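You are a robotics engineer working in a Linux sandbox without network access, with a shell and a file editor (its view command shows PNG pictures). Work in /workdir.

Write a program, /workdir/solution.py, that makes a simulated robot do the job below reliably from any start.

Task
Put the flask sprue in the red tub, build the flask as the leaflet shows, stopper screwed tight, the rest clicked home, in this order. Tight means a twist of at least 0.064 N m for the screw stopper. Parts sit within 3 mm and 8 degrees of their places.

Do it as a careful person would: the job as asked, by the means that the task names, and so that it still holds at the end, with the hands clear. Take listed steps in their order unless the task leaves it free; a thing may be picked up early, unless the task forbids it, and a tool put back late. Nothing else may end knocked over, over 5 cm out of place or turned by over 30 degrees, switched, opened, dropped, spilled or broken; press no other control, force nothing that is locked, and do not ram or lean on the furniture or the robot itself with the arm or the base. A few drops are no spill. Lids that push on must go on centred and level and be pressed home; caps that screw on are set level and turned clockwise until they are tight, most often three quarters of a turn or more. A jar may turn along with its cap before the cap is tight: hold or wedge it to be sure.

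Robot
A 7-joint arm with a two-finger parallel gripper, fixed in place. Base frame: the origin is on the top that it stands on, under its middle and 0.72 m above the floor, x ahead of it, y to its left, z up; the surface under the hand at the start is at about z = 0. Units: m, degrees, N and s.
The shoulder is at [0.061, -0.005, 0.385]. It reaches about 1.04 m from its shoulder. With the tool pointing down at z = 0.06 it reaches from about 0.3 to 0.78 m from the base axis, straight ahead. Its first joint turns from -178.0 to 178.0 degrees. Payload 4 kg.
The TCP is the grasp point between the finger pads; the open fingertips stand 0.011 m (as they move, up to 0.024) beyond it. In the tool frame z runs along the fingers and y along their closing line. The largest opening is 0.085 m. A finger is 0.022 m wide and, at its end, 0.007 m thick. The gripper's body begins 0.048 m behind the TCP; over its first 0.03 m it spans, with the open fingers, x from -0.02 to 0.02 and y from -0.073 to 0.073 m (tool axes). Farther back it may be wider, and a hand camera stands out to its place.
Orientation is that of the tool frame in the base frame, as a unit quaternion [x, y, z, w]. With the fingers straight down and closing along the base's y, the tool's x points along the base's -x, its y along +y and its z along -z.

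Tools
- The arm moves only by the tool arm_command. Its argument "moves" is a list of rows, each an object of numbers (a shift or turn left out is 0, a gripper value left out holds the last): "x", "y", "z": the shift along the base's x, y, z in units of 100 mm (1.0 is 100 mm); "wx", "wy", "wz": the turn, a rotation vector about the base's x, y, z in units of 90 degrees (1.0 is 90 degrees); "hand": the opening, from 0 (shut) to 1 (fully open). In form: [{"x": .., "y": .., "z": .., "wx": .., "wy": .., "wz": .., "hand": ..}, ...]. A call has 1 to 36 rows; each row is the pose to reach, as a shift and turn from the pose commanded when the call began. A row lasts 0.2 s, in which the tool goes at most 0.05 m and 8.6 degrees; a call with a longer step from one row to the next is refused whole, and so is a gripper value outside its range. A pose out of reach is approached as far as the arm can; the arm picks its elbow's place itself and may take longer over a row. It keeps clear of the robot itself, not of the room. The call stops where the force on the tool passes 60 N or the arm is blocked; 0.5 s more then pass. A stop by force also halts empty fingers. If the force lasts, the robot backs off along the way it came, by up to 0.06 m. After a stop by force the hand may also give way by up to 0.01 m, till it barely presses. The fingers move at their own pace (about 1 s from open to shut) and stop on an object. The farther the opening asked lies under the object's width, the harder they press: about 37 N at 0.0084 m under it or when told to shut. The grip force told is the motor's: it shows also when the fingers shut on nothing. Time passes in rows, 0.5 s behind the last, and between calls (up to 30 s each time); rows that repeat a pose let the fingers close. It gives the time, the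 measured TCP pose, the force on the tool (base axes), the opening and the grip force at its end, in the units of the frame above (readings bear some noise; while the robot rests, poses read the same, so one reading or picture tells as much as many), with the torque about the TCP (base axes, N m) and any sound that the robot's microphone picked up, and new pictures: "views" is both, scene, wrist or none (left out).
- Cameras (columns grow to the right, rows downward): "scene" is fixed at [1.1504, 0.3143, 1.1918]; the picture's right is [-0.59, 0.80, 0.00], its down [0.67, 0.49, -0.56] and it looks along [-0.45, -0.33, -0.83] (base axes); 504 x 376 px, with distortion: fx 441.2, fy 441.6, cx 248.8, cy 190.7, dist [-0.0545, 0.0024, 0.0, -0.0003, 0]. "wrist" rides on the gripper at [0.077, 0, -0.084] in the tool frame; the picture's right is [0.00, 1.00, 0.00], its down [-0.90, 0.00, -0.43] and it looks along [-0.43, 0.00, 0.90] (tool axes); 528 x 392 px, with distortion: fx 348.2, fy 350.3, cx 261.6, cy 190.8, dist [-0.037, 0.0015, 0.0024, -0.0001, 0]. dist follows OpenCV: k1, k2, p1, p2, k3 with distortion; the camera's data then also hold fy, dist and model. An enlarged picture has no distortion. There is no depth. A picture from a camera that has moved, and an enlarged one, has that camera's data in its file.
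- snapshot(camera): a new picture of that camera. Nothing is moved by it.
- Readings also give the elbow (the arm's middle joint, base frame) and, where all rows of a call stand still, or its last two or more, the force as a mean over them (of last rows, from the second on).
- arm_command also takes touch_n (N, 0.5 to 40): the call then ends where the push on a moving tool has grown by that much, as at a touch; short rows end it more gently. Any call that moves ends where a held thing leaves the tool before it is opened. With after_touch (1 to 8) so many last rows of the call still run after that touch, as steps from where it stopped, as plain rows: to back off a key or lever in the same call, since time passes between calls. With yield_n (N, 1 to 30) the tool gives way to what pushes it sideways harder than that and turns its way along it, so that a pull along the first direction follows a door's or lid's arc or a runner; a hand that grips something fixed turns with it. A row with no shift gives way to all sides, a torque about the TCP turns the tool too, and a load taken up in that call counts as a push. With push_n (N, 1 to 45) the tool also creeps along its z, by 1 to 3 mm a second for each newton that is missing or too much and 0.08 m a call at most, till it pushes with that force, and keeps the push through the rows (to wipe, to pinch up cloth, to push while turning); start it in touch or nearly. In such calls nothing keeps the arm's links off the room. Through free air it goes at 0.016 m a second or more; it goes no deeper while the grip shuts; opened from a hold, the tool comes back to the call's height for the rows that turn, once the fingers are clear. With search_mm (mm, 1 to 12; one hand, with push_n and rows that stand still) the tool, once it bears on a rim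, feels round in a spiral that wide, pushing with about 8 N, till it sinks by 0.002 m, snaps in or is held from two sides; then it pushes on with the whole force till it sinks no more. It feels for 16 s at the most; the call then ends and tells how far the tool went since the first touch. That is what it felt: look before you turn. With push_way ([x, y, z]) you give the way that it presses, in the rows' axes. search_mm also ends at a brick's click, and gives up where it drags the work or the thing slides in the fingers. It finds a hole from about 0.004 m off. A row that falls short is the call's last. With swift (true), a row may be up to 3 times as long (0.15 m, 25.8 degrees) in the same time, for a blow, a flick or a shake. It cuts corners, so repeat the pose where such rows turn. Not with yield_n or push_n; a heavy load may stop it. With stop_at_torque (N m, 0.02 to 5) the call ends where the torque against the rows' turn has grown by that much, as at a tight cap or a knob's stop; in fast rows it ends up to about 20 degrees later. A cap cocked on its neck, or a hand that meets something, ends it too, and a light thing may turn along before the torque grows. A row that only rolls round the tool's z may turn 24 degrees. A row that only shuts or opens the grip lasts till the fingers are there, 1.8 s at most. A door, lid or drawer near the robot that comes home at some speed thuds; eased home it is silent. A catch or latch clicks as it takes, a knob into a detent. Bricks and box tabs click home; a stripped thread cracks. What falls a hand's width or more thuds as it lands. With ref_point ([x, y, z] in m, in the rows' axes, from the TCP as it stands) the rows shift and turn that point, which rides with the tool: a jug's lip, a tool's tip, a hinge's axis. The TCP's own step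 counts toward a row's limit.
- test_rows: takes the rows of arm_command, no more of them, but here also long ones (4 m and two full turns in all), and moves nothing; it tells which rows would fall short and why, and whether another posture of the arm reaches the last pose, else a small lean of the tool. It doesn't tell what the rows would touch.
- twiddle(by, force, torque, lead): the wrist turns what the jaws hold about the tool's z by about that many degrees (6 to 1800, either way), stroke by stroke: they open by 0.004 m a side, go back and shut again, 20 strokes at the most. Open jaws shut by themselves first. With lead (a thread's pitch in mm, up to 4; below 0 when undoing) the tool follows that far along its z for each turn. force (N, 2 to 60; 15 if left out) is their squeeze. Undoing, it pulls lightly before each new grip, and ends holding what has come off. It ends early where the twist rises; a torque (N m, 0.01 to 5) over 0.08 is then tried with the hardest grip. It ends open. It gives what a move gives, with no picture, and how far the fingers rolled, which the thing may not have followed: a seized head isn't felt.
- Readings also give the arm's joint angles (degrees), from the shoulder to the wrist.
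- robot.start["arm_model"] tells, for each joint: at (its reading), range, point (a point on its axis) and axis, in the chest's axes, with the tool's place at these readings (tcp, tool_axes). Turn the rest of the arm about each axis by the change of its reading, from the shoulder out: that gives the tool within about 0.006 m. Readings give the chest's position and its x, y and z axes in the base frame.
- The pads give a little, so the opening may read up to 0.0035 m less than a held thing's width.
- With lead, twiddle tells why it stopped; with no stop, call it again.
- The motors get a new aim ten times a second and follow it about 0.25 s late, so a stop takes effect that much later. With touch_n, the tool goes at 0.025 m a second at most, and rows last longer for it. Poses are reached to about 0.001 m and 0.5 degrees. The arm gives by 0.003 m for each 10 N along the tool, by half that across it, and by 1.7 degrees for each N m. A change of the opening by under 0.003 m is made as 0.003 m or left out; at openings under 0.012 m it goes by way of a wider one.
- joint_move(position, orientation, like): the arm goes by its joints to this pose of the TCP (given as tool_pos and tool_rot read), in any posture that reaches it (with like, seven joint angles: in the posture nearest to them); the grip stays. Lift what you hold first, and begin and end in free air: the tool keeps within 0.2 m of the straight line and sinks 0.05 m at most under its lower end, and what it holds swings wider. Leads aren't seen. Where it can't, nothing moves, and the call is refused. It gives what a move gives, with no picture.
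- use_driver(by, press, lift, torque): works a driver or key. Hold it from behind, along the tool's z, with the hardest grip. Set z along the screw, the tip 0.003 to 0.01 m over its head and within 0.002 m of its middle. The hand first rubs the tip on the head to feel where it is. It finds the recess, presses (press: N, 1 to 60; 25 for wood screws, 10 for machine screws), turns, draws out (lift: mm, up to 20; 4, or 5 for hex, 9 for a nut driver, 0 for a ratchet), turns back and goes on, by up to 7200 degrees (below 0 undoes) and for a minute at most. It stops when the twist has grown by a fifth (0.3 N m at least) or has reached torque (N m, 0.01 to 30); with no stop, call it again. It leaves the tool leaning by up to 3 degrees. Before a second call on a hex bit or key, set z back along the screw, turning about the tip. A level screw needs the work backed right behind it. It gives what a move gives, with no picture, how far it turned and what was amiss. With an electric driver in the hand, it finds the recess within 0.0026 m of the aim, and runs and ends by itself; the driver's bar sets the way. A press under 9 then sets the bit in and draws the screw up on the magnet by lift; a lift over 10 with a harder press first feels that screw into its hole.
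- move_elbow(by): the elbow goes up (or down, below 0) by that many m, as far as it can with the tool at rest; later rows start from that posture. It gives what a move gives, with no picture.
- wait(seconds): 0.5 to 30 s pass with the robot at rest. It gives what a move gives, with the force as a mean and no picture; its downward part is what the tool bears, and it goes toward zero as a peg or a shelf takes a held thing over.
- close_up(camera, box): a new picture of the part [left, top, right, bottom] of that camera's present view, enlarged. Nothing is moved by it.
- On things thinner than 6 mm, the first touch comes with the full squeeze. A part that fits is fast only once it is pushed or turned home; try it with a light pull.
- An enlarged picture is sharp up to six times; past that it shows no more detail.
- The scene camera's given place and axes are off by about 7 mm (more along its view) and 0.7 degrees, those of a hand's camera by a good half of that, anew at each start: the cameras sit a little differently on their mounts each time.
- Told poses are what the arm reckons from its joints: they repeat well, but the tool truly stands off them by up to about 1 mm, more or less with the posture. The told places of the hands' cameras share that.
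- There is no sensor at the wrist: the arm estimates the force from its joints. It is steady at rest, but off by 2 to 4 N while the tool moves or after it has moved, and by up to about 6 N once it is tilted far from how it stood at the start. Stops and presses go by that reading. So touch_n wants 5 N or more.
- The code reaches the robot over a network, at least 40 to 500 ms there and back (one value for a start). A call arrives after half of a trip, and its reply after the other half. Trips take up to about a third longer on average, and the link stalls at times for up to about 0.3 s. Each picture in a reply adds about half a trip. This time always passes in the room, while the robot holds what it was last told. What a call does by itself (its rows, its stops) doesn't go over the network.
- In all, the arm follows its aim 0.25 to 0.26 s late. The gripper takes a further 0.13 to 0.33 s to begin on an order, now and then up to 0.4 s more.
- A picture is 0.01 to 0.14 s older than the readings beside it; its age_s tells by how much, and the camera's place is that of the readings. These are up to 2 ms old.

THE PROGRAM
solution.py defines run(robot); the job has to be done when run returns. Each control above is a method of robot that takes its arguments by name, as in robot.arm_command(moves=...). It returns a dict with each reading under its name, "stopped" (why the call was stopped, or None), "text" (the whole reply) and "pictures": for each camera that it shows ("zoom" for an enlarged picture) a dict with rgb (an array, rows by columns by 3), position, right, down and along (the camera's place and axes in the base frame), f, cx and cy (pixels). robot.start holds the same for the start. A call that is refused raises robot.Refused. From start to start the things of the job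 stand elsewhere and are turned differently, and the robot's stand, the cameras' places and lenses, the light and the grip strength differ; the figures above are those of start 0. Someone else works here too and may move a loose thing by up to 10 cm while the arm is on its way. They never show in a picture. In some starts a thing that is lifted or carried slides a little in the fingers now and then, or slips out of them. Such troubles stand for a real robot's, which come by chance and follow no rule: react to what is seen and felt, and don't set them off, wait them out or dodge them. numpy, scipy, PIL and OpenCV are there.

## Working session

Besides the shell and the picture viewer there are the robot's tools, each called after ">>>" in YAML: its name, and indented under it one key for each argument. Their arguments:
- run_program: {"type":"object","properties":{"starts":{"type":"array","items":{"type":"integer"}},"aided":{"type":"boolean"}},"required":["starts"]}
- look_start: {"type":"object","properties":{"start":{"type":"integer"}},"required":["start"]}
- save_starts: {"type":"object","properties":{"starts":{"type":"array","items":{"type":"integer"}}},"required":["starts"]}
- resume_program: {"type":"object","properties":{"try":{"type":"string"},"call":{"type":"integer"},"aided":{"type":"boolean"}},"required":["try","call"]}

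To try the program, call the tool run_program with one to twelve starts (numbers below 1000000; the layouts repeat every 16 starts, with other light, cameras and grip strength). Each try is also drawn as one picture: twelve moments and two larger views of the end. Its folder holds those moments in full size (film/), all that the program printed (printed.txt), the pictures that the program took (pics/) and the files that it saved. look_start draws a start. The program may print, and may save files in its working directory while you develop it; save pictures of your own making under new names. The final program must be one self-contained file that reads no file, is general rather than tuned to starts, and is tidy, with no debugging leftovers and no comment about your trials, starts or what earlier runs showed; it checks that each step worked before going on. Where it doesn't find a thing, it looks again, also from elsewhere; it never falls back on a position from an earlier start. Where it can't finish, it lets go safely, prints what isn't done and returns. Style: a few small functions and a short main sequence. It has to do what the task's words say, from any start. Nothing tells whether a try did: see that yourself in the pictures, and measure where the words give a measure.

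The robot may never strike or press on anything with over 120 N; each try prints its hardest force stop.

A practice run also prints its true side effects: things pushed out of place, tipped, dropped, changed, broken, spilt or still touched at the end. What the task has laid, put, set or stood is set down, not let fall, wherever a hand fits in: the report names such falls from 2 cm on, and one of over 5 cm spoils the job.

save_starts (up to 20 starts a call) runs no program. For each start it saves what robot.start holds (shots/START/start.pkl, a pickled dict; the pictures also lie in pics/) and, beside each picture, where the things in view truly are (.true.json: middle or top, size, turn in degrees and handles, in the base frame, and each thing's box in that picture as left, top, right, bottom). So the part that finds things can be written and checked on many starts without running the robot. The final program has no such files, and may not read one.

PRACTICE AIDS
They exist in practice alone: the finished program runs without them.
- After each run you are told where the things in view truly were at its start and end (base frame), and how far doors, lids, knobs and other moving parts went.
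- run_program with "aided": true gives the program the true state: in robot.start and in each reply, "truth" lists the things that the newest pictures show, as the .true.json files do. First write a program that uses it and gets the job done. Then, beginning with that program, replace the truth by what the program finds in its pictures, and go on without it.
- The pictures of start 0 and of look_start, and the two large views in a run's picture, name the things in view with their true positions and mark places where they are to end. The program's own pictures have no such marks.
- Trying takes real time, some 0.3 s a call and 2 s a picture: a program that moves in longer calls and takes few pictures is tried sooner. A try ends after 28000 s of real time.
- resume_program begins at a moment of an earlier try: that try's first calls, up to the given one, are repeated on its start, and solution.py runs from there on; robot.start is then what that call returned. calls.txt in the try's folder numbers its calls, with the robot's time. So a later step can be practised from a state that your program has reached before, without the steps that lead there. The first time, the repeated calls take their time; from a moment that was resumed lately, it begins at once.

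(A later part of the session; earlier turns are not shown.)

```bash
cd /workdir && cat src/30_plan.py src/50_handle.py
```

```text
# ---------------------------------------------------------------- room to move

ENOUGH = 0.005
STAND = [(0.06, 0.0, 0.055, 0.42), (-0.07, 0.165, 0.04, 2.0), (0.0, 0.0, 0.125, 0.06)]
PLATE_MIDDLE, PLATE_HALF = np.array([0.01, 0.042, 0.0]), np.array([0.111, 0.173, 0.103])


def columns(name, thing):
    """Upright cylinders (x, y, radius, top) that cover the thing."""
    if name == "leaflet":
        spots = [(-0.019 - back, b, 0.022, min(0.028 + 2 * back, 0.27))
                 for back in [*np.linspace(0, 0.121, 11), 0.15, 0.17] for b in np.linspace(-0.193, 0.193, 17)]
    elif name == "wall":
        spots = [(-0.045, b, 0.04, 2.0) for b in np.linspace(-0.9, 0.9, 61)]
    elif name == "tub":
        spots = [(a, b, 0.013, 0.046) for a in np.linspace(-0.047, 0.047, 7) for b in np.linspace(-0.047, 0.047, 7)]
    elif name == "fixture":
        spots = [(a, b, 0.012, 0.0105 if min(abs(a), abs(b)) > 0.05 else 0.006)
                 for a in np.linspace(-0.055, 0.055, 8) for b in np.linspace(-0.055, 0.055, 8)] + [(0, 0, 0.056, 0.013)]
    elif name == "shell" and thing.lying:
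        spots = ([(a, b, 0.025, 0.097) for a in np.linspace(0.018, 0.135, 7) for b in (-0.024, 0.024)]
                 + [(0.15, 0, 0.042, 0.09), (0.172, 0, 0.03, 0.078)]
                 + [(a, 0, 0.007, 0.053) for a in np.linspace(0.2, 0.245, 6)]
                 + [(a, b, 0.015, 0.04) for a in np.linspace(0.055, 0.13, 5) for b in (-0.066, 0.066)])
    elif thing.lying:
        part = PARTS[name]
        spots = [(a, 0, part.radius, 2 * part.radius) for a in np.linspace(0.1, 0.9, 5) * part.height]
    elif name == "shell":
        spots = [(0, 0, 0.049, 0.17), (0, 0, 0.038, 0.187), (0, 0, 0.03, 0.195), (0, 0, 0.006, 0.248),
                 (0.06, 0, 0.012, 0.143), (0.078, 0, 0.012, 0.143)]
    elif name == "foot":
        spots = ([(0, 0, 0.049, 0.008), (0, 0, 0.0242, 0.0142)]
                 + [(*0.0423 * heading(angle)[:2], 0.002, 0.02) for angle in range(0, 360, 12)])
    elif name == "liner":
        spots = [(0, 0, 0.039, 0.156), (0, 0, 0.02, 0.169)]
    else:
        spots = [(0, 0, PARTS[name].radius, PARTS[name].height)]
    ahead, left, base = heading(thing.yaw), heading(thing.yaw + 90), thing.at[2] * thing.upright
    return [(*(thing.at + a * ahead + b * left)[:2], radius, base + top) for a, b, radius, top in spots]


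def obstacles(things, but=()):
    return np.array(STAND + [c for name, thing in things.items() if name not in but for c in columns(name, thing)])


def hand_balls(opening):
    """Balls (x, y, z, radius) in the tool frame that cover the fingers, the gripper, the cameras and the wrist."""
    tip, half = fingertip(opening), opening / 2
    finger = [(half + 0.006, tip - back, 0.0065) for back in (0.006, 0.016, 0.027)]
    finger += [(half + 0.017, tip - 0.047, 0.012), (0.034 + 0.62 * half, -0.052, 0.013), (0.048 + 0.25 * half, -0.075, 0.013)]
    balls = [(x, side * y, z, radius) for y, z, radius in finger for x in (-0.006, 0.006) for side in (-1, 1)]
    balls += [(0, y, -0.07, 0.021) for y in (-0.018, 0.018)] + [(0.06, y, -0.148, 0.026) for y in (-0.022, 0.022)]
    balls += [(-0.044, 0, -0.102, 0.02), (0.084, 0, -0.095, 0.02), (0, 0, -0.125, 0.04)]
    return np.array(balls + [(0, 0, z, 0.045) for z in (-0.17, -0.215, -0.26, -0.31)])


def gap(balls, blocks):
    """The least distance from the balls to the cylinders and to the plate of the robot's stand."""
    across = np.hypot(balls[:, None, 0] - blocks[:, 0], balls[:, None, 1] - blocks[:, 1]) - blocks[:, 2]
    plate = (np.abs(balls[:, :3] - PLATE_MIDDLE) - PLATE_HALF).max(axis=1)
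    return (np.c_[np.maximum(across, balls[:, None, 2] - blocks[:, 3]), plate] - balls[:, 3:]).min()


def room(position, axes, opening, blocks):
    """How far hand and arm stay from the obstacles, and all but the fingers from the table."""
    elbow, wrist = stance(posture(position, axes))[2:]
    balls = hand_balls(opening)
    balls[:, :3] = position + balls[:, :3] @ axes.T
    links = np.vstack([np.linspace(wrist, elbow, 6), np.linspace(elbow, SHOULDER + UPPER_ARM * UP, 8)])
    balls = np.vstack([balls, np.c_[links, np.full(len(links), 0.048)]])
    return min(gap(balls, blocks), (balls[12:, 2] - balls[12:, 3]).min())


def climb(position, axes, height):
    """Poses straight up to this height, drawn in where the arm is too short, as far as the wrist can follow."""
    levels = np.linspace(position[2], height, int(abs(height - position[2]) / 0.035) + 2)
    poses = [(within_reach(np.r_[position[:2], z], axes), axes) for z in levels]
    return poses[:1] + list(itertools.takewhile(lambda pose: supple(*pose), poses[1:]))


def chord(start, end, height):
    """Postures in short legs from one to the other, with the tool on a straight line at this height as far as the arm allows."""
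    def miss(arm, wrist, aim):
        return (stance(np.r_[arm[:2], 0.0, arm[2], wrist])[0] - SHOULDER - aim) * [1, 1, 3]

    postures = legs(start, end, 45)
    first, last = (stance(joints)[0] - SHOULDER for joints in (start, end))
    for joints, aim, swing in zip(postures, *(np.linspace(*pair, len(postures))
                                              for pair in ((first, last), (bearing(first), bearing(last))))):
        out = max(np.hypot(*aim[:2]), min(np.hypot(*first[:2]), np.hypot(*last[:2]), 0.35))
        aim = out * heading(swing) + max(aim[2], height - SHOULDER[2]) * UP
        low, high = np.array([-175.0, min(start[1], end[1], 0.0), 10.0]), np.array([175.0, 120.0, 138.0])
        joints[[0, 1, 3]] = least_squares(miss, np.clip(joints[[0, 1, 3]], low, high), bounds=(low, high), args=(joints[4:], aim),
                                          x_scale=100.0, xtol=1e-3).x
    return postures


def travel(arm, position, axes, blocks, opening=None):
    """Rise, swing over everything and come down at the pose."""
    widest, load = max(arm.opening, opening or 0.0), load_balls(arm.holding, arm.hold)

    def clearance(at, turned):
        balls = np.c_[at + load[:, :3] @ turned.T, load[:, 3]]
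        return min((balls[:, 2] - balls[:, 3]).min(), gap(balls, blocks), room(at, turned, widest, blocks), 0.02)

    best = -np.inf
    for height in np.arange(min(max(arm.position[2], position[2]), 0.55), 0.6, 0.02):
        ways = climb(arm.position, arm.axes, height), climb(position, axes, height)[::-1]
        ends = posture(*ways[0][-1], arm.joints), posture(*ways[1][0])
        over = [ends[0], *chord(*ends, height), ends[1]]
        least = min(clearance(*stance(joints)[:2]) for leg in zip(over[1:-2], over[2:-1]) for joints in np.linspace(*leg, 10))
        if least > best + 0.002:
            best, (up, down), postures = least, ways, over
        if best > 0.0175:
            break
    if best < min(clearance(*up[-1]), 0.0) - 0.002:
        raise Trouble("there is no free way for the arm")
    if not (arm.follow(up[1:]) and all(map(arm.swing, postures)) and arm.follow(down, None if arm.holding else opening)):
        raise Trouble(f"the arm was stopped on its way: {arm.stopped}")


def load_balls(name, hold):
    """Balls in the tool frame that cover what the hand holds."""
    if name not in ORDER:
        return np.array([[0.0, 0.0, 0.01, 0.035 if name else 0.015]])
    part = PARTS[name]
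    balls = [(*hold.point(height), part.radius) for height in np.linspace(part.radius, max(part.radius, part.tip), 4)]
    return np.array(balls + ([(*hold.point(0.09), 0.088)] if name == "shell" else []))


def grip_pose(part, thing, yaw, lean, span=None):
    """Where the tool stands when it holds the part. Yaw and lean count in the part's own axes, turned over if it is upside down.

    With a span they count in the base frame, for a grab round the middle of a lying part that is so wide between the fingers.
    """
    axes, side, tip = attitude(yaw, lean), 1.0 if lean >= 0 else -1.0, part.tip
    beyond, middle = np.interp(abs(lean), [0, 45, 65, 80], [-0.011, -0.001, 0.004, 0.013]), thing.point(part.height / 2)
    if span:
        thing, tip = Thing(middle * [1, 1, 0]), max(middle[2] - min(part.radius - 0.002, 0.02), 0.002)
    elif not thing.upright:
        if not thing.lying:
            thing, tip = Thing(thing.point(part.height)), part.height - part.shoulder - 0.005
        deepest = max(part.radius - 0.002, 0.6 * part.radius + 0.002)
        short = max(beyond + 0.022 * max(-axes[2, 2], 0.0) - deepest, 0.0)
        beyond, tip = beyond - short, max(tip + 1.4 * short * axes[2, 2], 0.002)
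    position = tip * UP + side * beyond * heading(yaw) + axes @ [side * 0.011, part.aside, -fingertip(part.width)]
    return thing.at + thing.axes @ position, thing.axes @ axes


def opening_for(part, span=None):
    return min((span or part.width) + part.play, 0.085)


def ease(pose, opening, blocks):
    """The room round the hand, as far as it matters, less a little for a twisted wrist."""
    if not reachable(*pose):
        return -1.0
    return min(room(*pose, opening, blocks), 0.018) - 1e-5 * np.abs(posture(*pose)[4::2]).sum()


def vantage(spot, distance, blocks, yaws=range(0, 360, 30)):
    """The easiest and most upright pose from which the open fingers point at the spot from this far."""
    attitudes = [attitude(yaw, lean) for lean in (0, 20, -20, 40, -40, 60) for yaw in yaws]
    return max(((spot - distance * axes[:, 2], axes) for axes in attitudes),
               key=lambda pose: ease(pose, 0.085, blocks) - 0.01 * pose[1][2, 2])


def best_grip(part, places, blocks, lean=0, roll=0):
    """The easiest grip with this lean that suits all these places, as (ease, yaw, lean)."""
    yaws = [bearing(-places[0].axes[2]) + 180 * (lean < 0) + by for by in {roll, -roll}] if places[0].lying else part.yaws
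    return max((min(ease(grip_pose(part, place, yaw, lean), part.opening, blocks) for place in places), yaw, lean) for yaw in yaws)


def best_grab(part, thing, blocks, skew):
    """The easiest grab round the middle of a lying part with the fingers so far askew, as (ease, yaw, lean, span)."""
    spans = {yaw: 2 * max(extent(part, thing.axes, heading(yaw + by)) for by in (90, -90))
             for yaw in thing.yaw + np.array([skew, -skew, 180 + skew, 180 - skew])}
    return max((ease(grip_pose(part, thing, yaw, lean, span), opening_for(part, span), blocks) - 1e-5 * abs(lean), yaw, lean, span)
               for yaw, span in spans.items() for lean in range(-60, 61, 15))


def grips(name, thing, blocks):
    """The grips that leave room for the hand: the roomy ones with the best lean first, the grabs after them."""
    part = PARTS[name]
    leans = part.leans if thing.lying else range(0, 66, 10) if thing.upright else (45, 55, 35, 20, 10, 0)
    found = [grip for roll, size in itertools.product(part.rolls if thing.lying else [0], leans)
             for grip in sorted((best_grip(part, [thing], blocks, lean, roll) for lean in {size, -size}), reverse=True)]
    found += [best_grab(part, thing, blocks, skew) for skew in part.skews if thing.lying]
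    return sorted((grip for grip in found if grip[0] > 0.001), key=lambda grip: -min(grip[0], ENOUGH))


def best_turn(part, hold, spot, blocks):
    """The easiest way to have the held part stand at this spot, as (ease, place).

    A part that is not held by its top can only be put on its side or its head, such that the hand can take it again.
    """
    def free(place):
        least = ease(carrying(hold, place), part.opening, blocks)
        if least > 0 and not place.upright:
            balls = np.array([(*place.point(share * part.height), part.radius) for share in (0.1, 0.3, 0.5, 0.7, 0.9)])
            least = min(least, gap(balls, blocks), max(best_grip(part, [place], blocks, by * part.leans[0])[0] for by in (1, -1)))
        return least, place

    across, aside, along = hold.axes[:, 2]
    if abs(aside) < 0.1 and (np.linalg.norm(hold.point(part.tip)) < 0.04 if part.height > 0.1 else along < -0.3):
        axes = np.eye(3)
    elif along > 0.9:
        axes = turn([1, 0, 0], 180)
    else:
        axes = attitude(0, np.degrees(np.arctan(along / across)) if abs(across) > 0.2 else 0) @ hold.axes
    return max((free(resting(part, spot, turn(UP, yaw) @ axes)) for yaw in range(0, 360, 15)), key=lambda pair: pair[0])


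def free_place(name, hold, table, blocks, near):
    """A roomy place on the table, near these points, where the held part can be set down and taken again; or None."""
    part, grid = PARTS[name], level_grid((-0.7, -0.75), (0.8, 0.75), cell=0.015).reshape(-1, 3)
    out = np.linalg.norm((grid - SHOULDER)[:, :2], axis=1)
    spots = np.array([spot for spot in grid[(out > 0.3) & (out < (0.66 if name == "shell" else 0.73))]
                      if inside(table, spot) > part.radius + 0.03])
    wide = blocks[:, 2] + 0.03 * (blocks[:, 3] > 0.08) + 0.04 * (name == "shell") * (blocks[:, 3] > 0.03)
    gaps = (np.linalg.norm(spots[:, None, :2] - blocks[:, :2], axis=2) - wide).min(axis=1) - part.radius
    far = np.linalg.norm((spots - SHOULDER)[:, :2], axis=1) > 0.66
    merit = np.minimum(gaps, 0.035) - 0.02 * sum(np.linalg.norm(spots - point, axis=1) for point in near) - 0.02 * far
    best, spots = (0.0, None), spots[[index for index in np.argsort(-merit) if gaps[index] > 0.008]]
    while len(spots) and best[0] < 1.4 * ENOUGH:
        free, place = best_turn(part, hold, spots[0], blocks)
        if place.upright:
            free = min(free, best_grip(part, [place], blocks)[0] - ENOUGH / 2)
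        best = (free, place) if free > best[0] + 0.001 else best
        spots = spots[np.linalg.norm(spots - spots[0], axis=1) > np.clip(-free, 0.01, 0.04)]
    return best[1]


# ---------------------------------------------------------------- handling parts

class Bench:
    """What is known of the table, at whose middle the fixed camera looks: where the things are and which parts are built in."""

    def __init__(self, robot):
        position, along = (np.array(robot.start["pictures"]["scene"][key]) for key in ("position", "along"))
        self.middle = position - along * position[2] / along[2]
        self.table = hull(self.middle + 0.12 * ROUND)
        self.things, self.built, self.may_lie = {}, [], {"shell", "sprue"}
        self.surveyed, self.sprue = False, "fast"

    def loose(self):
        return ["sprue"] * (self.sprue == "loose") + [name for name in ORDER if name not in self.built]

    def require(self, *names):
        for name in names:
            if name not in self.things:
                raise Trouble(f"the {name} was not found")

    def handle_yaw(self):
        """The leaflet shows the handle towards the fixture's edge that is on the reader's right."""
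        edge = self.things["fixture"].yaw
        return edge + 90 * round((self.things["leaflet"].yaw + 90 - edge) / 90)

    def wall(self):
        """The wall runs along the table's edge behind the leaflet."""
        foot, yaw = self.things["leaflet"].at, self.handle_yaw() - 90
        behind = ((foot[:2] - self.table[:, 0]) @ heading(yaw)[:2]).max()
        return Thing(foot - np.clip(behind, 0.19, 0.26) * heading(yaw), yaw)

    def obstacles_for(self, name, but):
        """The obstacles, with the flask as high as it will be when this part's turn comes."""
        flask = Thing(self.things["fixture"].at + 0.014 * UP, self.handle_yaw())
        index = list(PARTS).index(name)
        return np.vstack([obstacles(self.things, but), columns("foot" if index < 4 else "liner" if index < 7 else "shell", flask)])


def draw_in(arm, bench):
    """Bring the hand over the table and stand the upper arm upright, from where the arm can take any posture."""
    arm.move(np.r_[arm.position[:2], 0.42])
    swing = bearing(bench.middle - SHOULDER)
    twist = (arm.joints[0] + arm.joints[2] - swing) / 2
    arm.swing(np.array([swing + twist, 0.0, twist, 105.0, 0.0, 75.0, arm.joints[6]]))


def survey(arm, bench):
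    """Look over the whole table for the things, from more places if one is missing."""
    things, views = bench.things, []
    for count in range(1, 19):
        travel(arm, *next_station(bench.table, views, obstacles(things)), obstacles(things), 0.085)
        views.append(arm.look())
        if count > 2 and "fixture" not in things:
            with contextlib.suppress(Trouble):
                things.update({name: calibrate(arm, thing)
                               for name, thing in find_fittings(views, bench.table, ["fixture"]).items()})
        views = [view.remount(arm.mount) for view in views]
        if not bench.surveyed:
            bench.table = find_table(views, bench.middle, things.get("fixture"))
        if count in (10, 14, 18):
            things.update(find_fittings(views, bench.table, ["tub"] if bench.surveyed else ["tub", "leaflet"]))
            if all(name in things for name in FITTINGS):
                things["wall"] = bench.wall()
                if find_loose(arm, bench, views, bench.may_lie if count < 18 else PARTS):
                    break
    bench.require(*FITTINGS)
    bench.surveyed = True


def find_loose(arm, bench, views, fallen):
    """Find the loose parts anew; true if all are there.

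    One in doubt gets a close look, and its next likeliest place if it fails that.
    """
    things = bench.things
    seen = [sighting for name in bench.loose() for sighting in sightings(views, bench.table, name, name in fallen)]
    for name in bench.loose():
        things.pop(name, None)
    while scores := enter(seen, things):
        seen = [(score, name, thing, eye) for score, name, thing, eye in seen
                if name not in scores or np.linalg.norm(thing.at - things[name].at) > 0.02 + PARTS[name].height]
        if scores.pop("shell", None) and things["shell"].upright:
            things["shell"] = Thing(things["shell"].at, find_handle(views, things["shell"])[0])
        for name in [name for name in scores if scores[name] < 0.8 or name in fallen]:
            try:
                look_for(arm, bench, name)
            except Trouble:
                del things[name]
    return all(name in things for name in bench.loose())


def look_for(arm, bench, name):
    """Find the part again near where it was and see how it rests: in a wide picture, then in a close one."""
    part, things = PARTS[name], bench.things
    if not things[name].upright:
        bench.may_lie.add(name)
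    travel(arm, *vantage(things[name].point(part.height / 2), 0.17 + part.height / 2, obstacles(things)), obstacles(things), 0.085)
    for size, least in ((1.0, 0.4), (max(2 * part.radius, part.height) + 0.05, 0.65)):
        spot, others = things[name].point(part.height / 2), {other: things[other] for other in things if other != name}
        view = arm.look(spot, size)
        raised = [twisted(thing, 0.0, *shifts(level * (view.origin - spot) / view.origin[2])) for level in (0.012, 0.025)
                  for thing in (things[name], Thing(spot * [1, 1, 0])) if perched(bench, name)]
        seen = sightings([view], hull(spot + 0.07 * ROUND), name, name in bench.may_lie, [things[name], *raised])
        if not enter(seen, others, least) or inside(bench.table, others[name].at) < -0.06:
            raise Trouble(f"the {name} is not where it was")
        things[name] = others[name]
    if perched(bench, name):
        measure_perch(arm, bench, name, view)


def perched(bench, name):
    """Whether the part lies on the fixture or on the foot."""
    part, things = PARTS[name], bench.things
    flat = np.array([spot for other in FLAT if other in things and other != name for spot in columns(other, things[other])])
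    return (np.linalg.norm(flat[:, :2] - things[name].point(part.height / 2)[:2], axis=1) < flat[:, 2] + 0.7 * part.radius).any()


def measure_perch(arm, bench, name, first):
    """Find the height and the tilt of a part that has landed on something, with a second view from the other side."""
    part, thing, blocks = PARTS[name], bench.things[name], obstacles(bench.things)
    spot, yaw = thing.point(part.height / 2), yaw_and_lean(arm.axes)[0]
    travel(arm, *vantage(spot, 0.17, blocks, yaw + np.arange(120, 241, 30)), blocks, 0.085)
    views = [first, arm.look(spot, max(2 * part.radius, part.height) + 0.05)]
    for by in (0.012, 0.004, 0.002):
        thing = fit(views, part.section, thing, shifts(*(by * np.eye(3))))[0]
        thing = fit(views, part.section, thing, shifts(by / 2 * UP) + turns([25 * by, 0, 0], [0, 25 * by, 0]))[0]
    bench.things[name] = thing


def locate(arm, name, thing, within=0.01):
    """Where the part is exactly, from a close look at where it should be."""
    part = PARTS[name]
    view = arm.look(thing.point(part.tip), 2 * part.radius + 0.04)
    found, sharp = fit([view], part.section, thing, on_table(part, thing, within))
    if sharp < part.sharp or np.linalg.norm(found.point(part.tip) - thing.point(part.tip)) > 1.3 * within:
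        raise Trouble(f"the {name} is not where it was")
    return found


def check_grip(arm):
    if not arm.gripping():
        raise Trouble(f"the {arm.holding} is not held")


def pick_up(arm, bench, name, yaw, lean, span=None):
    part, things, grip = PARTS[name], bench.things, (yaw, lean, span)
    position, axes = grip_pose(part, things[name], *grip)
    way = np.cross(axes[:, 1], heading(yaw_and_lean(axes)[0]))
    above = (max(0.04, part.height - part.tip + 0.015) if things[name].upright
             else max(0.065, 2.2 * part.radius * bool(span))) * way
    bench.may_lie.add(name)
    travel(arm, position + above, axes, obstacles(things), opening_for(part, span))
    things[name] = locate(arm, name, things[name])
    position, axes = grip_pose(part, things[name], *grip)
    arm.settle(position + above - 0.005 * way, axes)
    arm.move(position, axes, step=0.005, touch_n=9)
    if (arm.position - position) @ way > 0.002:
        raise Trouble(f"the fingers met something on their way to the {name}")
    if things[name].upright:
        things[name] = locate(arm, name, things[name], within=0.004)
    arm.move(*grip_pose(part, things[name], *grip))
    arm.grip(max((min(part.width, part.height) if span else part.width) - (0.009 if part.height > 0.1 else 0.005), 0.0))
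    arm.holding, arm.hold = name, things.pop(name).seen_from(arm.position, arm.axes)
    arm.hold.at[1] -= arm.hold.point(part.height / 2 if span else part.tip)[1] + part.aside
    arm.rise(0.03, step=0.008)
    check_grip(arm)
    if not span and abs(arm.opening - part.width) > 0.005:
        raise Trouble(f"the {name} is not held right")


def measure_hold(arm):
    """See whether the part has slid down in the fingers."""
    part, thing = PARTS[arm.holding], arm.hold.carried_to(arm.position, arm.axes)
    view = arm.look(thing.point(part.tip), 2 * part.radius + 0.03)
    (_, unmoved), (found, sharp) = (fit([view], part.section, thing, shifts(by * UP, *(0.0012 * arm.axes.T[:2])))
                                    for by in (0.0005, 0.007))
    if sharp > max(part.sharp, 1.4 * unmoved):
        arm.hold.at += arm.axes[2] * min(found.at[2] - thing.at[2], 0.0)


def measure_droop(arm):
    """See how far a long part that was lifted by its end has sagged in the fingers, with a slight sag as the likeliest."""
    part, view = PARTS[arm.holding], arm.look()
    slides = np.array(shifts(*(arm.axes @ [x, 0, z] for x, z in itertools.product(np.linspace(-0.004, 0.004, 5), repeat=2))))

    def sagged(by):
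        hold = twisted(arm.hold, part.tip + 0.004, *turns([0, np.radians(by) * np.sign(arm.hold.axes[0, 2]), 0]))
        scores = edge_scores(view, part.section, hold.carried_to(arm.position, arm.axes), slides, 2.0)
        return scores.max() - 0.003 * abs(by - 7), hold

    arm.hold = max(map(sagged, range(-2, 35, 3)), key=lambda pair: pair[0])[1]


def underside(arm):
    """The height of the held part's underside, whichever way up it is."""
    held = arm.hold.carried_to(arm.position, arm.axes)
    return held.at[2] - (0.0 if held.upright else resting(PARTS[arm.holding], np.zeros(3), held.axes).at[2])


def lower(arm, height):
    """Lower the held part until it bears on something, or is a little under this height."""
    arm.rise(min(height - 0.003 - underside(arm), 0.0), step=0.004, touch_n=6)


def let_go(arm, bench):
    name, place = arm.holding, arm.hold.carried_to(arm.position, arm.axes)
    arm.grip(max(PARTS[name].opening, opening_for(PARTS[name], arm.opening - 0.004)))
    bench.things[name], arm.holding = Thing(place.at, place.yaw), None
    arm.rise(0.05, step=0.015)


def put_down(arm, bench, place):
    """Set the held part on the table. One that hangs askew in the fingers meets it early, with its edge."""
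    name = arm.holding
    position, axes = carrying(arm.hold, place)
    travel(arm, position + 0.035 * UP, axes, obstacles(bench.things))
    check_grip(arm)
    if place.upright and abs(arm.hold.axes[2, 2]) < 0.3:
        measure_droop(arm)
        position, axes = carrying(arm.hold, place)
        arm.move(position + 0.025 * UP, axes, step=0.01)
    lower(arm, -0.012)
    if underside(arm) > 0.005 + 0.25 * PARTS[name].radius:
        raise Trouble(f"something is in the way of the {name}")
    let_go(arm, bench)
    bench.things[name] = place
    look_for(arm, bench, name)


def make_room(arm, bench, name, spared=()):
    """Move the parts that keep the hand from this one, but not those spared; returns the grips that are then free."""
    things = bench.things

    def grips_without(*names):
        return grips(name, things[name], obstacles(things, but=[name, *names]))

    while not grips_without():
        near = {other: np.linalg.norm(things[other].at - things[name].point(PARTS[name].tip)) for other in bench.loose()
                if other in things and other not in (name, *spared)}
        near = [other for other in sorted(near, key=near.get) if near[other] < 0.3]
        if not grips_without(*near):
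            raise Trouble(f"the hand cannot get at the {name}")
        spared = (*spared, max(near, key=lambda other: len(grips_without(other))))
        stage(arm, bench, spared[-1], (*spared, name))
    return grips_without()


def stage(arm, bench, name, spared=()):
    """Set the part down where the hand can take it from above; elsewhere than now if it is in the way of those spared."""
    part, things = PARTS[name], bench.things
    for _, *grip in make_room(arm, bench, name, spared):
        hold = things[name].seen_from(*grip_pose(part, things[name], *grip))
        blocks = bench.obstacles_for(name, but=[] if spared else [name])
        place = free_place(name, hold, bench.table, blocks, near=[things[name].at, things["fixture"].at])
        if place:
            pick_up(arm, bench, name, *grip)
            return put_down(arm, bench, place)
    raise Trouble(f"there is no free place for the {name}")


def clear_fixture(arm, bench):
    """Move the parts that the hand could not get at beside the finished flask."""
    for index, name in enumerate(bench.loose()):
        if name in bench.things:
            thing, blocks = bench.things[name], bench.obstacles_for(name, but=bench.loose()[:index + 1])
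            near = np.linalg.norm(thing.at - bench.things["fixture"].at) < 0.1 + PARTS[name].radius
            if near and PARTS[name].height > 0.04 or not any(grip[0] > 0.6 * ENOUGH for grip in grips(name, thing, blocks)):
                stage(arm, bench, name)


def fetch(arm, bench, name, *goal):
    """Take the part from straight above, with a grip that also suits the goal, if there is one."""
    for _ in range(5):
        if name == "shell" and bench.things[name].upright:
            measure_shell(arm, bench, PARTS[name].height)
        free, *grip = best_grip(PARTS[name], [bench.things[name], *goal], obstacles(bench.things, but=[name]))
        if free > 0.6 * ENOUGH and bench.things[name].upright:
            return pick_up(arm, bench, name, *grip)
        stage(arm, bench, name)
    raise Trouble(f"the hand cannot get at the {name}")
```

```bash
cd /workdir && cat src/10_geom.py && cat runs/087_start253/printed.txt | tail -20 && ls runs/085_start253/ runs/085_start253/film && ls runs/085_start253/pics | tail -30
```

```text
# ---------------------------------------------------------------- geometry

UP = np.array([0.0, 0.0, 1.0])
SHOULDER = np.array([0.06, 0.0, 0.385])
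UPPER_ARM, FOREARM, HAND = 0.4208, 0.3143, 0.3095
CAMERA_AT = np.array([0.077, 0.0, -0.0845])
CAMERA_AXES = np.array([[0.0, -0.903, -0.43], [1.0, 0.0, 0.0], [0.0, -0.43, 0.903]])


def turn(axis, degrees):
    axis = np.asarray(axis, float)
    return Rotation.from_rotvec(axis / np.linalg.norm(axis) * np.radians(degrees)).as_matrix()


def heading(degrees):
    return np.array([np.cos(np.radians(degrees)), np.sin(np.radians(degrees)), 0.0])


def bearing(vector):
    return np.degrees(np.arctan2(vector[1], vector[0]))


def wrap(degrees):
    return (degrees + 180.0) % 360.0 - 180.0


def attitude(yaw, lean=0.0):
    """Tool axes with a level closing line, the camera towards yaw and the fingers leaning that way."""
    out, s, c = heading(yaw), np.sin(np.radians(lean)), np.cos(np.radians(lean))
    return np.column_stack([c * out + s * UP, [out[1], -out[0], 0.0], s * out - c * UP])


def yaw_and_lean(axes):
    yaw = bearing(axes[:, 1]) + 90.0
    return yaw, np.degrees(np.arctan2(axes[:, 2] @ heading(yaw), -axes[2, 2]))


class Thing:
    """Where a thing is: the middle of its underside and its axes. Tilted by 90 degrees, its top points along its yaw."""

    def __init__(self, at, yaw=0.0, tilt=0.0, spin=0.0, axes=None):
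        self.at = np.array(at, float)
        self.axes = turn(UP, yaw) @ turn([0, 1, 0], tilt) @ turn(UP, spin) if axes is None else axes
        self.upright, self.lying = self.axes[2, 2] > 0.7, abs(self.axes[2, 2]) <= 0.7
        self.yaw = bearing(self.axes[:, 2 if self.lying else 0])

    def point(self, height):
        return self.at + height * self.axes[:, 2]

    def seen_from(self, position, axes):
        return Thing(axes.T @ (self.at - position), axes=axes.T @ self.axes)

    def carried_to(self, position, axes):
        return Thing(position + axes @ self.at, axes=axes @ self.axes)


def extent(part, axes, way):
    """How far the part, turned so, reaches this way from its middle."""
    along = way @ axes
    return (part.section @ [np.hypot(*along[:2]), along[2]]).max() - part.height / 2 * along[2]


def resting(part, spot, axes):
    """The part as it rests with these axes, its middle over the spot."""
    return Thing(spot + extent(part, axes, -UP) * UP - part.height / 2 * axes[:, 2], axes=axes)


def carrying(hold, place):
    """The tool pose at which a thing, held so, is at this place."""
    axes = place.axes @ hold.axes.T
    return place.at - axes @ hold.at, axes


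def fingertip(opening):
    """How far the fingertips stand beyond the TCP at this opening."""
    return np.sqrt(0.0575 ** 2 - (opening / 2 - 0.0057) ** 2) - 0.0328


def posture(position, axes, like=(0.0,) * 7):
    """The joint angles for this tool pose with the elbow up and the wrist turned most like that."""
    arm = position - HAND * axes[:, 2] - SHOULDER
    span = np.linalg.norm(arm)
    bend = np.arccos(np.clip((span ** 2 - UPPER_ARM ** 2 - FOREARM ** 2) / (2 * UPPER_ARM * FOREARM), -1.0, 1.0))
    lift = np.arccos(arm[2] / span) - np.arctan2(FOREARM * np.sin(bend), UPPER_ARM + FOREARM * np.cos(bend))
    local = attitude(bearing(arm), 180.0 - np.degrees(lift + bend)).T @ axes
    wrists = [np.degrees([np.arctan2(side * local[1, 2], -side * local[0, 2]),
                          side * np.arccos(np.clip(local[2, 2], -1.0, 1.0)),
                          np.arctan2(side * local[2, 1], side * local[2, 0])]) for side in (1, -1)]
    wrist = min(wrists, key=lambda angles: abs(angles[0] - like[4]))
    return np.r_[bearing(arm), np.degrees(lift), 0.0, np.degrees(bend), wrist]


def stance(joints):
    """Tool position, tool axes, elbow and wrist at these joint angles."""
    angles = np.radians(joints) * [1, 1, -1, 1, -1, 1, -1]
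    axes, points = np.eye(3), [SHOULDER]
    for length, pair in zip((UPPER_ARM, FOREARM, HAND), angles[:6].reshape(3, 2)):
        axes = axes @ Rotation.from_euler("ZY", pair).as_matrix()
        points.append(points[-1] + length * axes[:, 2])
    return points[3], axes @ turn(UP, 180.0 - joints[6]), points[1], points[2]


def legs(start, end, size):
    """Postures from one to the other, no joint turning by more than this between two of them, or the last by twice that."""
    return np.linspace(start, end, int(np.abs((end - start) * [1, 1, 1, 1, 1, 1, 0.5]).max() / size) + 2)


def within_reach(position, axes):
    """The nearest position on the same level at which the wrist is neither too far nor too near."""
    arm = position - HAND * axes[:, 2] - SHOULDER
    least, most = np.sqrt(np.maximum(np.array([0.272, 0.724]) ** 2 - arm[2] ** 2, 0.01))
    out = np.hypot(arm[0], arm[1])
    return position + heading(bearing(arm)) * (np.clip(out, least, most) - out)


def supple(position, axes, margin=0.0):
    """Whether the wrist's joints stay clear of their ends at this pose."""
    return (np.abs(posture(position, axes)[4:]) < np.array([170.0, 114.0, 170.0]) - margin).all()


def reachable(position, axes):
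    """Whether the tool can take this pose and rise from it."""
    return all(np.allclose(within_reach(p, axes), p) and supple(p, axes, [20, 3, 3]) for p in (position, position + 0.06 * UP))


def line(start, end, step):
    """The poses from one pose to another, close enough together to be the rows of a move."""
    shift, spin = end[0] - start[0], Rotation.from_matrix(end[1] @ start[1].T).as_rotvec()
    count = int(max(np.linalg.norm(shift) / step, np.degrees(np.linalg.norm(spin)) / 7.5)) + 1
    return [(start[0] + shift * k, Rotation.from_rotvec(spin * k).as_matrix() @ start[1]) for k in np.arange(1, count + 1) / count]


30 1094.6 [ 603.4 -137.7  231. ] [-6.4, 2.4, 28.8] 0.0129 0.2 [] ['snap'] None
2 1096.5 [ 602.4 -138.5  230.9] [-1.4, 2.1, 4.2] 0.0211 0.1 [] ['snap'] None
up 1097.8 [ 600.7 -139.4  267.3] [0.2, 1.1, -1.9] 0.0207 0.1 [('k foot', [0.601, -0.14, 0.016], 0), (' shell', [0.583, -0.14, 0.112], 0), ('gasket', [0.601, -0.14, 0.203], 0)] ['snap'] None
later 1097.8 [ 600.7 -139.4  267.3] [0.2, 1.1, -1.9] 0.0207 0.1 [('k foot', [0.601, -0.14, 0.016], 0), (' shell', [0.583, -0.14, 0.112], 0), ('gasket', [0.601, -0.14, 0.203], 0)] ['snap'] None
runs/085_start253/:
calls.txt
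film
film.png
pics
printed.txt
solution.py

runs/085_start253/film:
00_0s.png
01_52s.png
02_115s.png
03_215s.png
04_339s.png
05_527s.png
06_803s.png
07_990s.png
08_1221s.png
09_1534s.png
10_1992s.png
11_2425s.png
914_zoom.json
914_zoom.png
929_zoom.json
929_zoom.png
934_zoom.json
934_zoom.png
941_zoom.json
941_zoom.png
945_zoom.json
945_zoom.png
950_zoom.json
950_zoom.png
957_zoom.json
957_zoom.png
963_zoom.json
963_zoom.png
971_zoom.json
971_zoom.png
975_zoom.json
975_zoom.png
979_zoom.json
979_zoom.png
984_zoom.json
984_zoom.png
991_zoom.json
991_zoom.png
996_zoom.json
996_zoom.png
997_zoom.json
997_zoom.png
```

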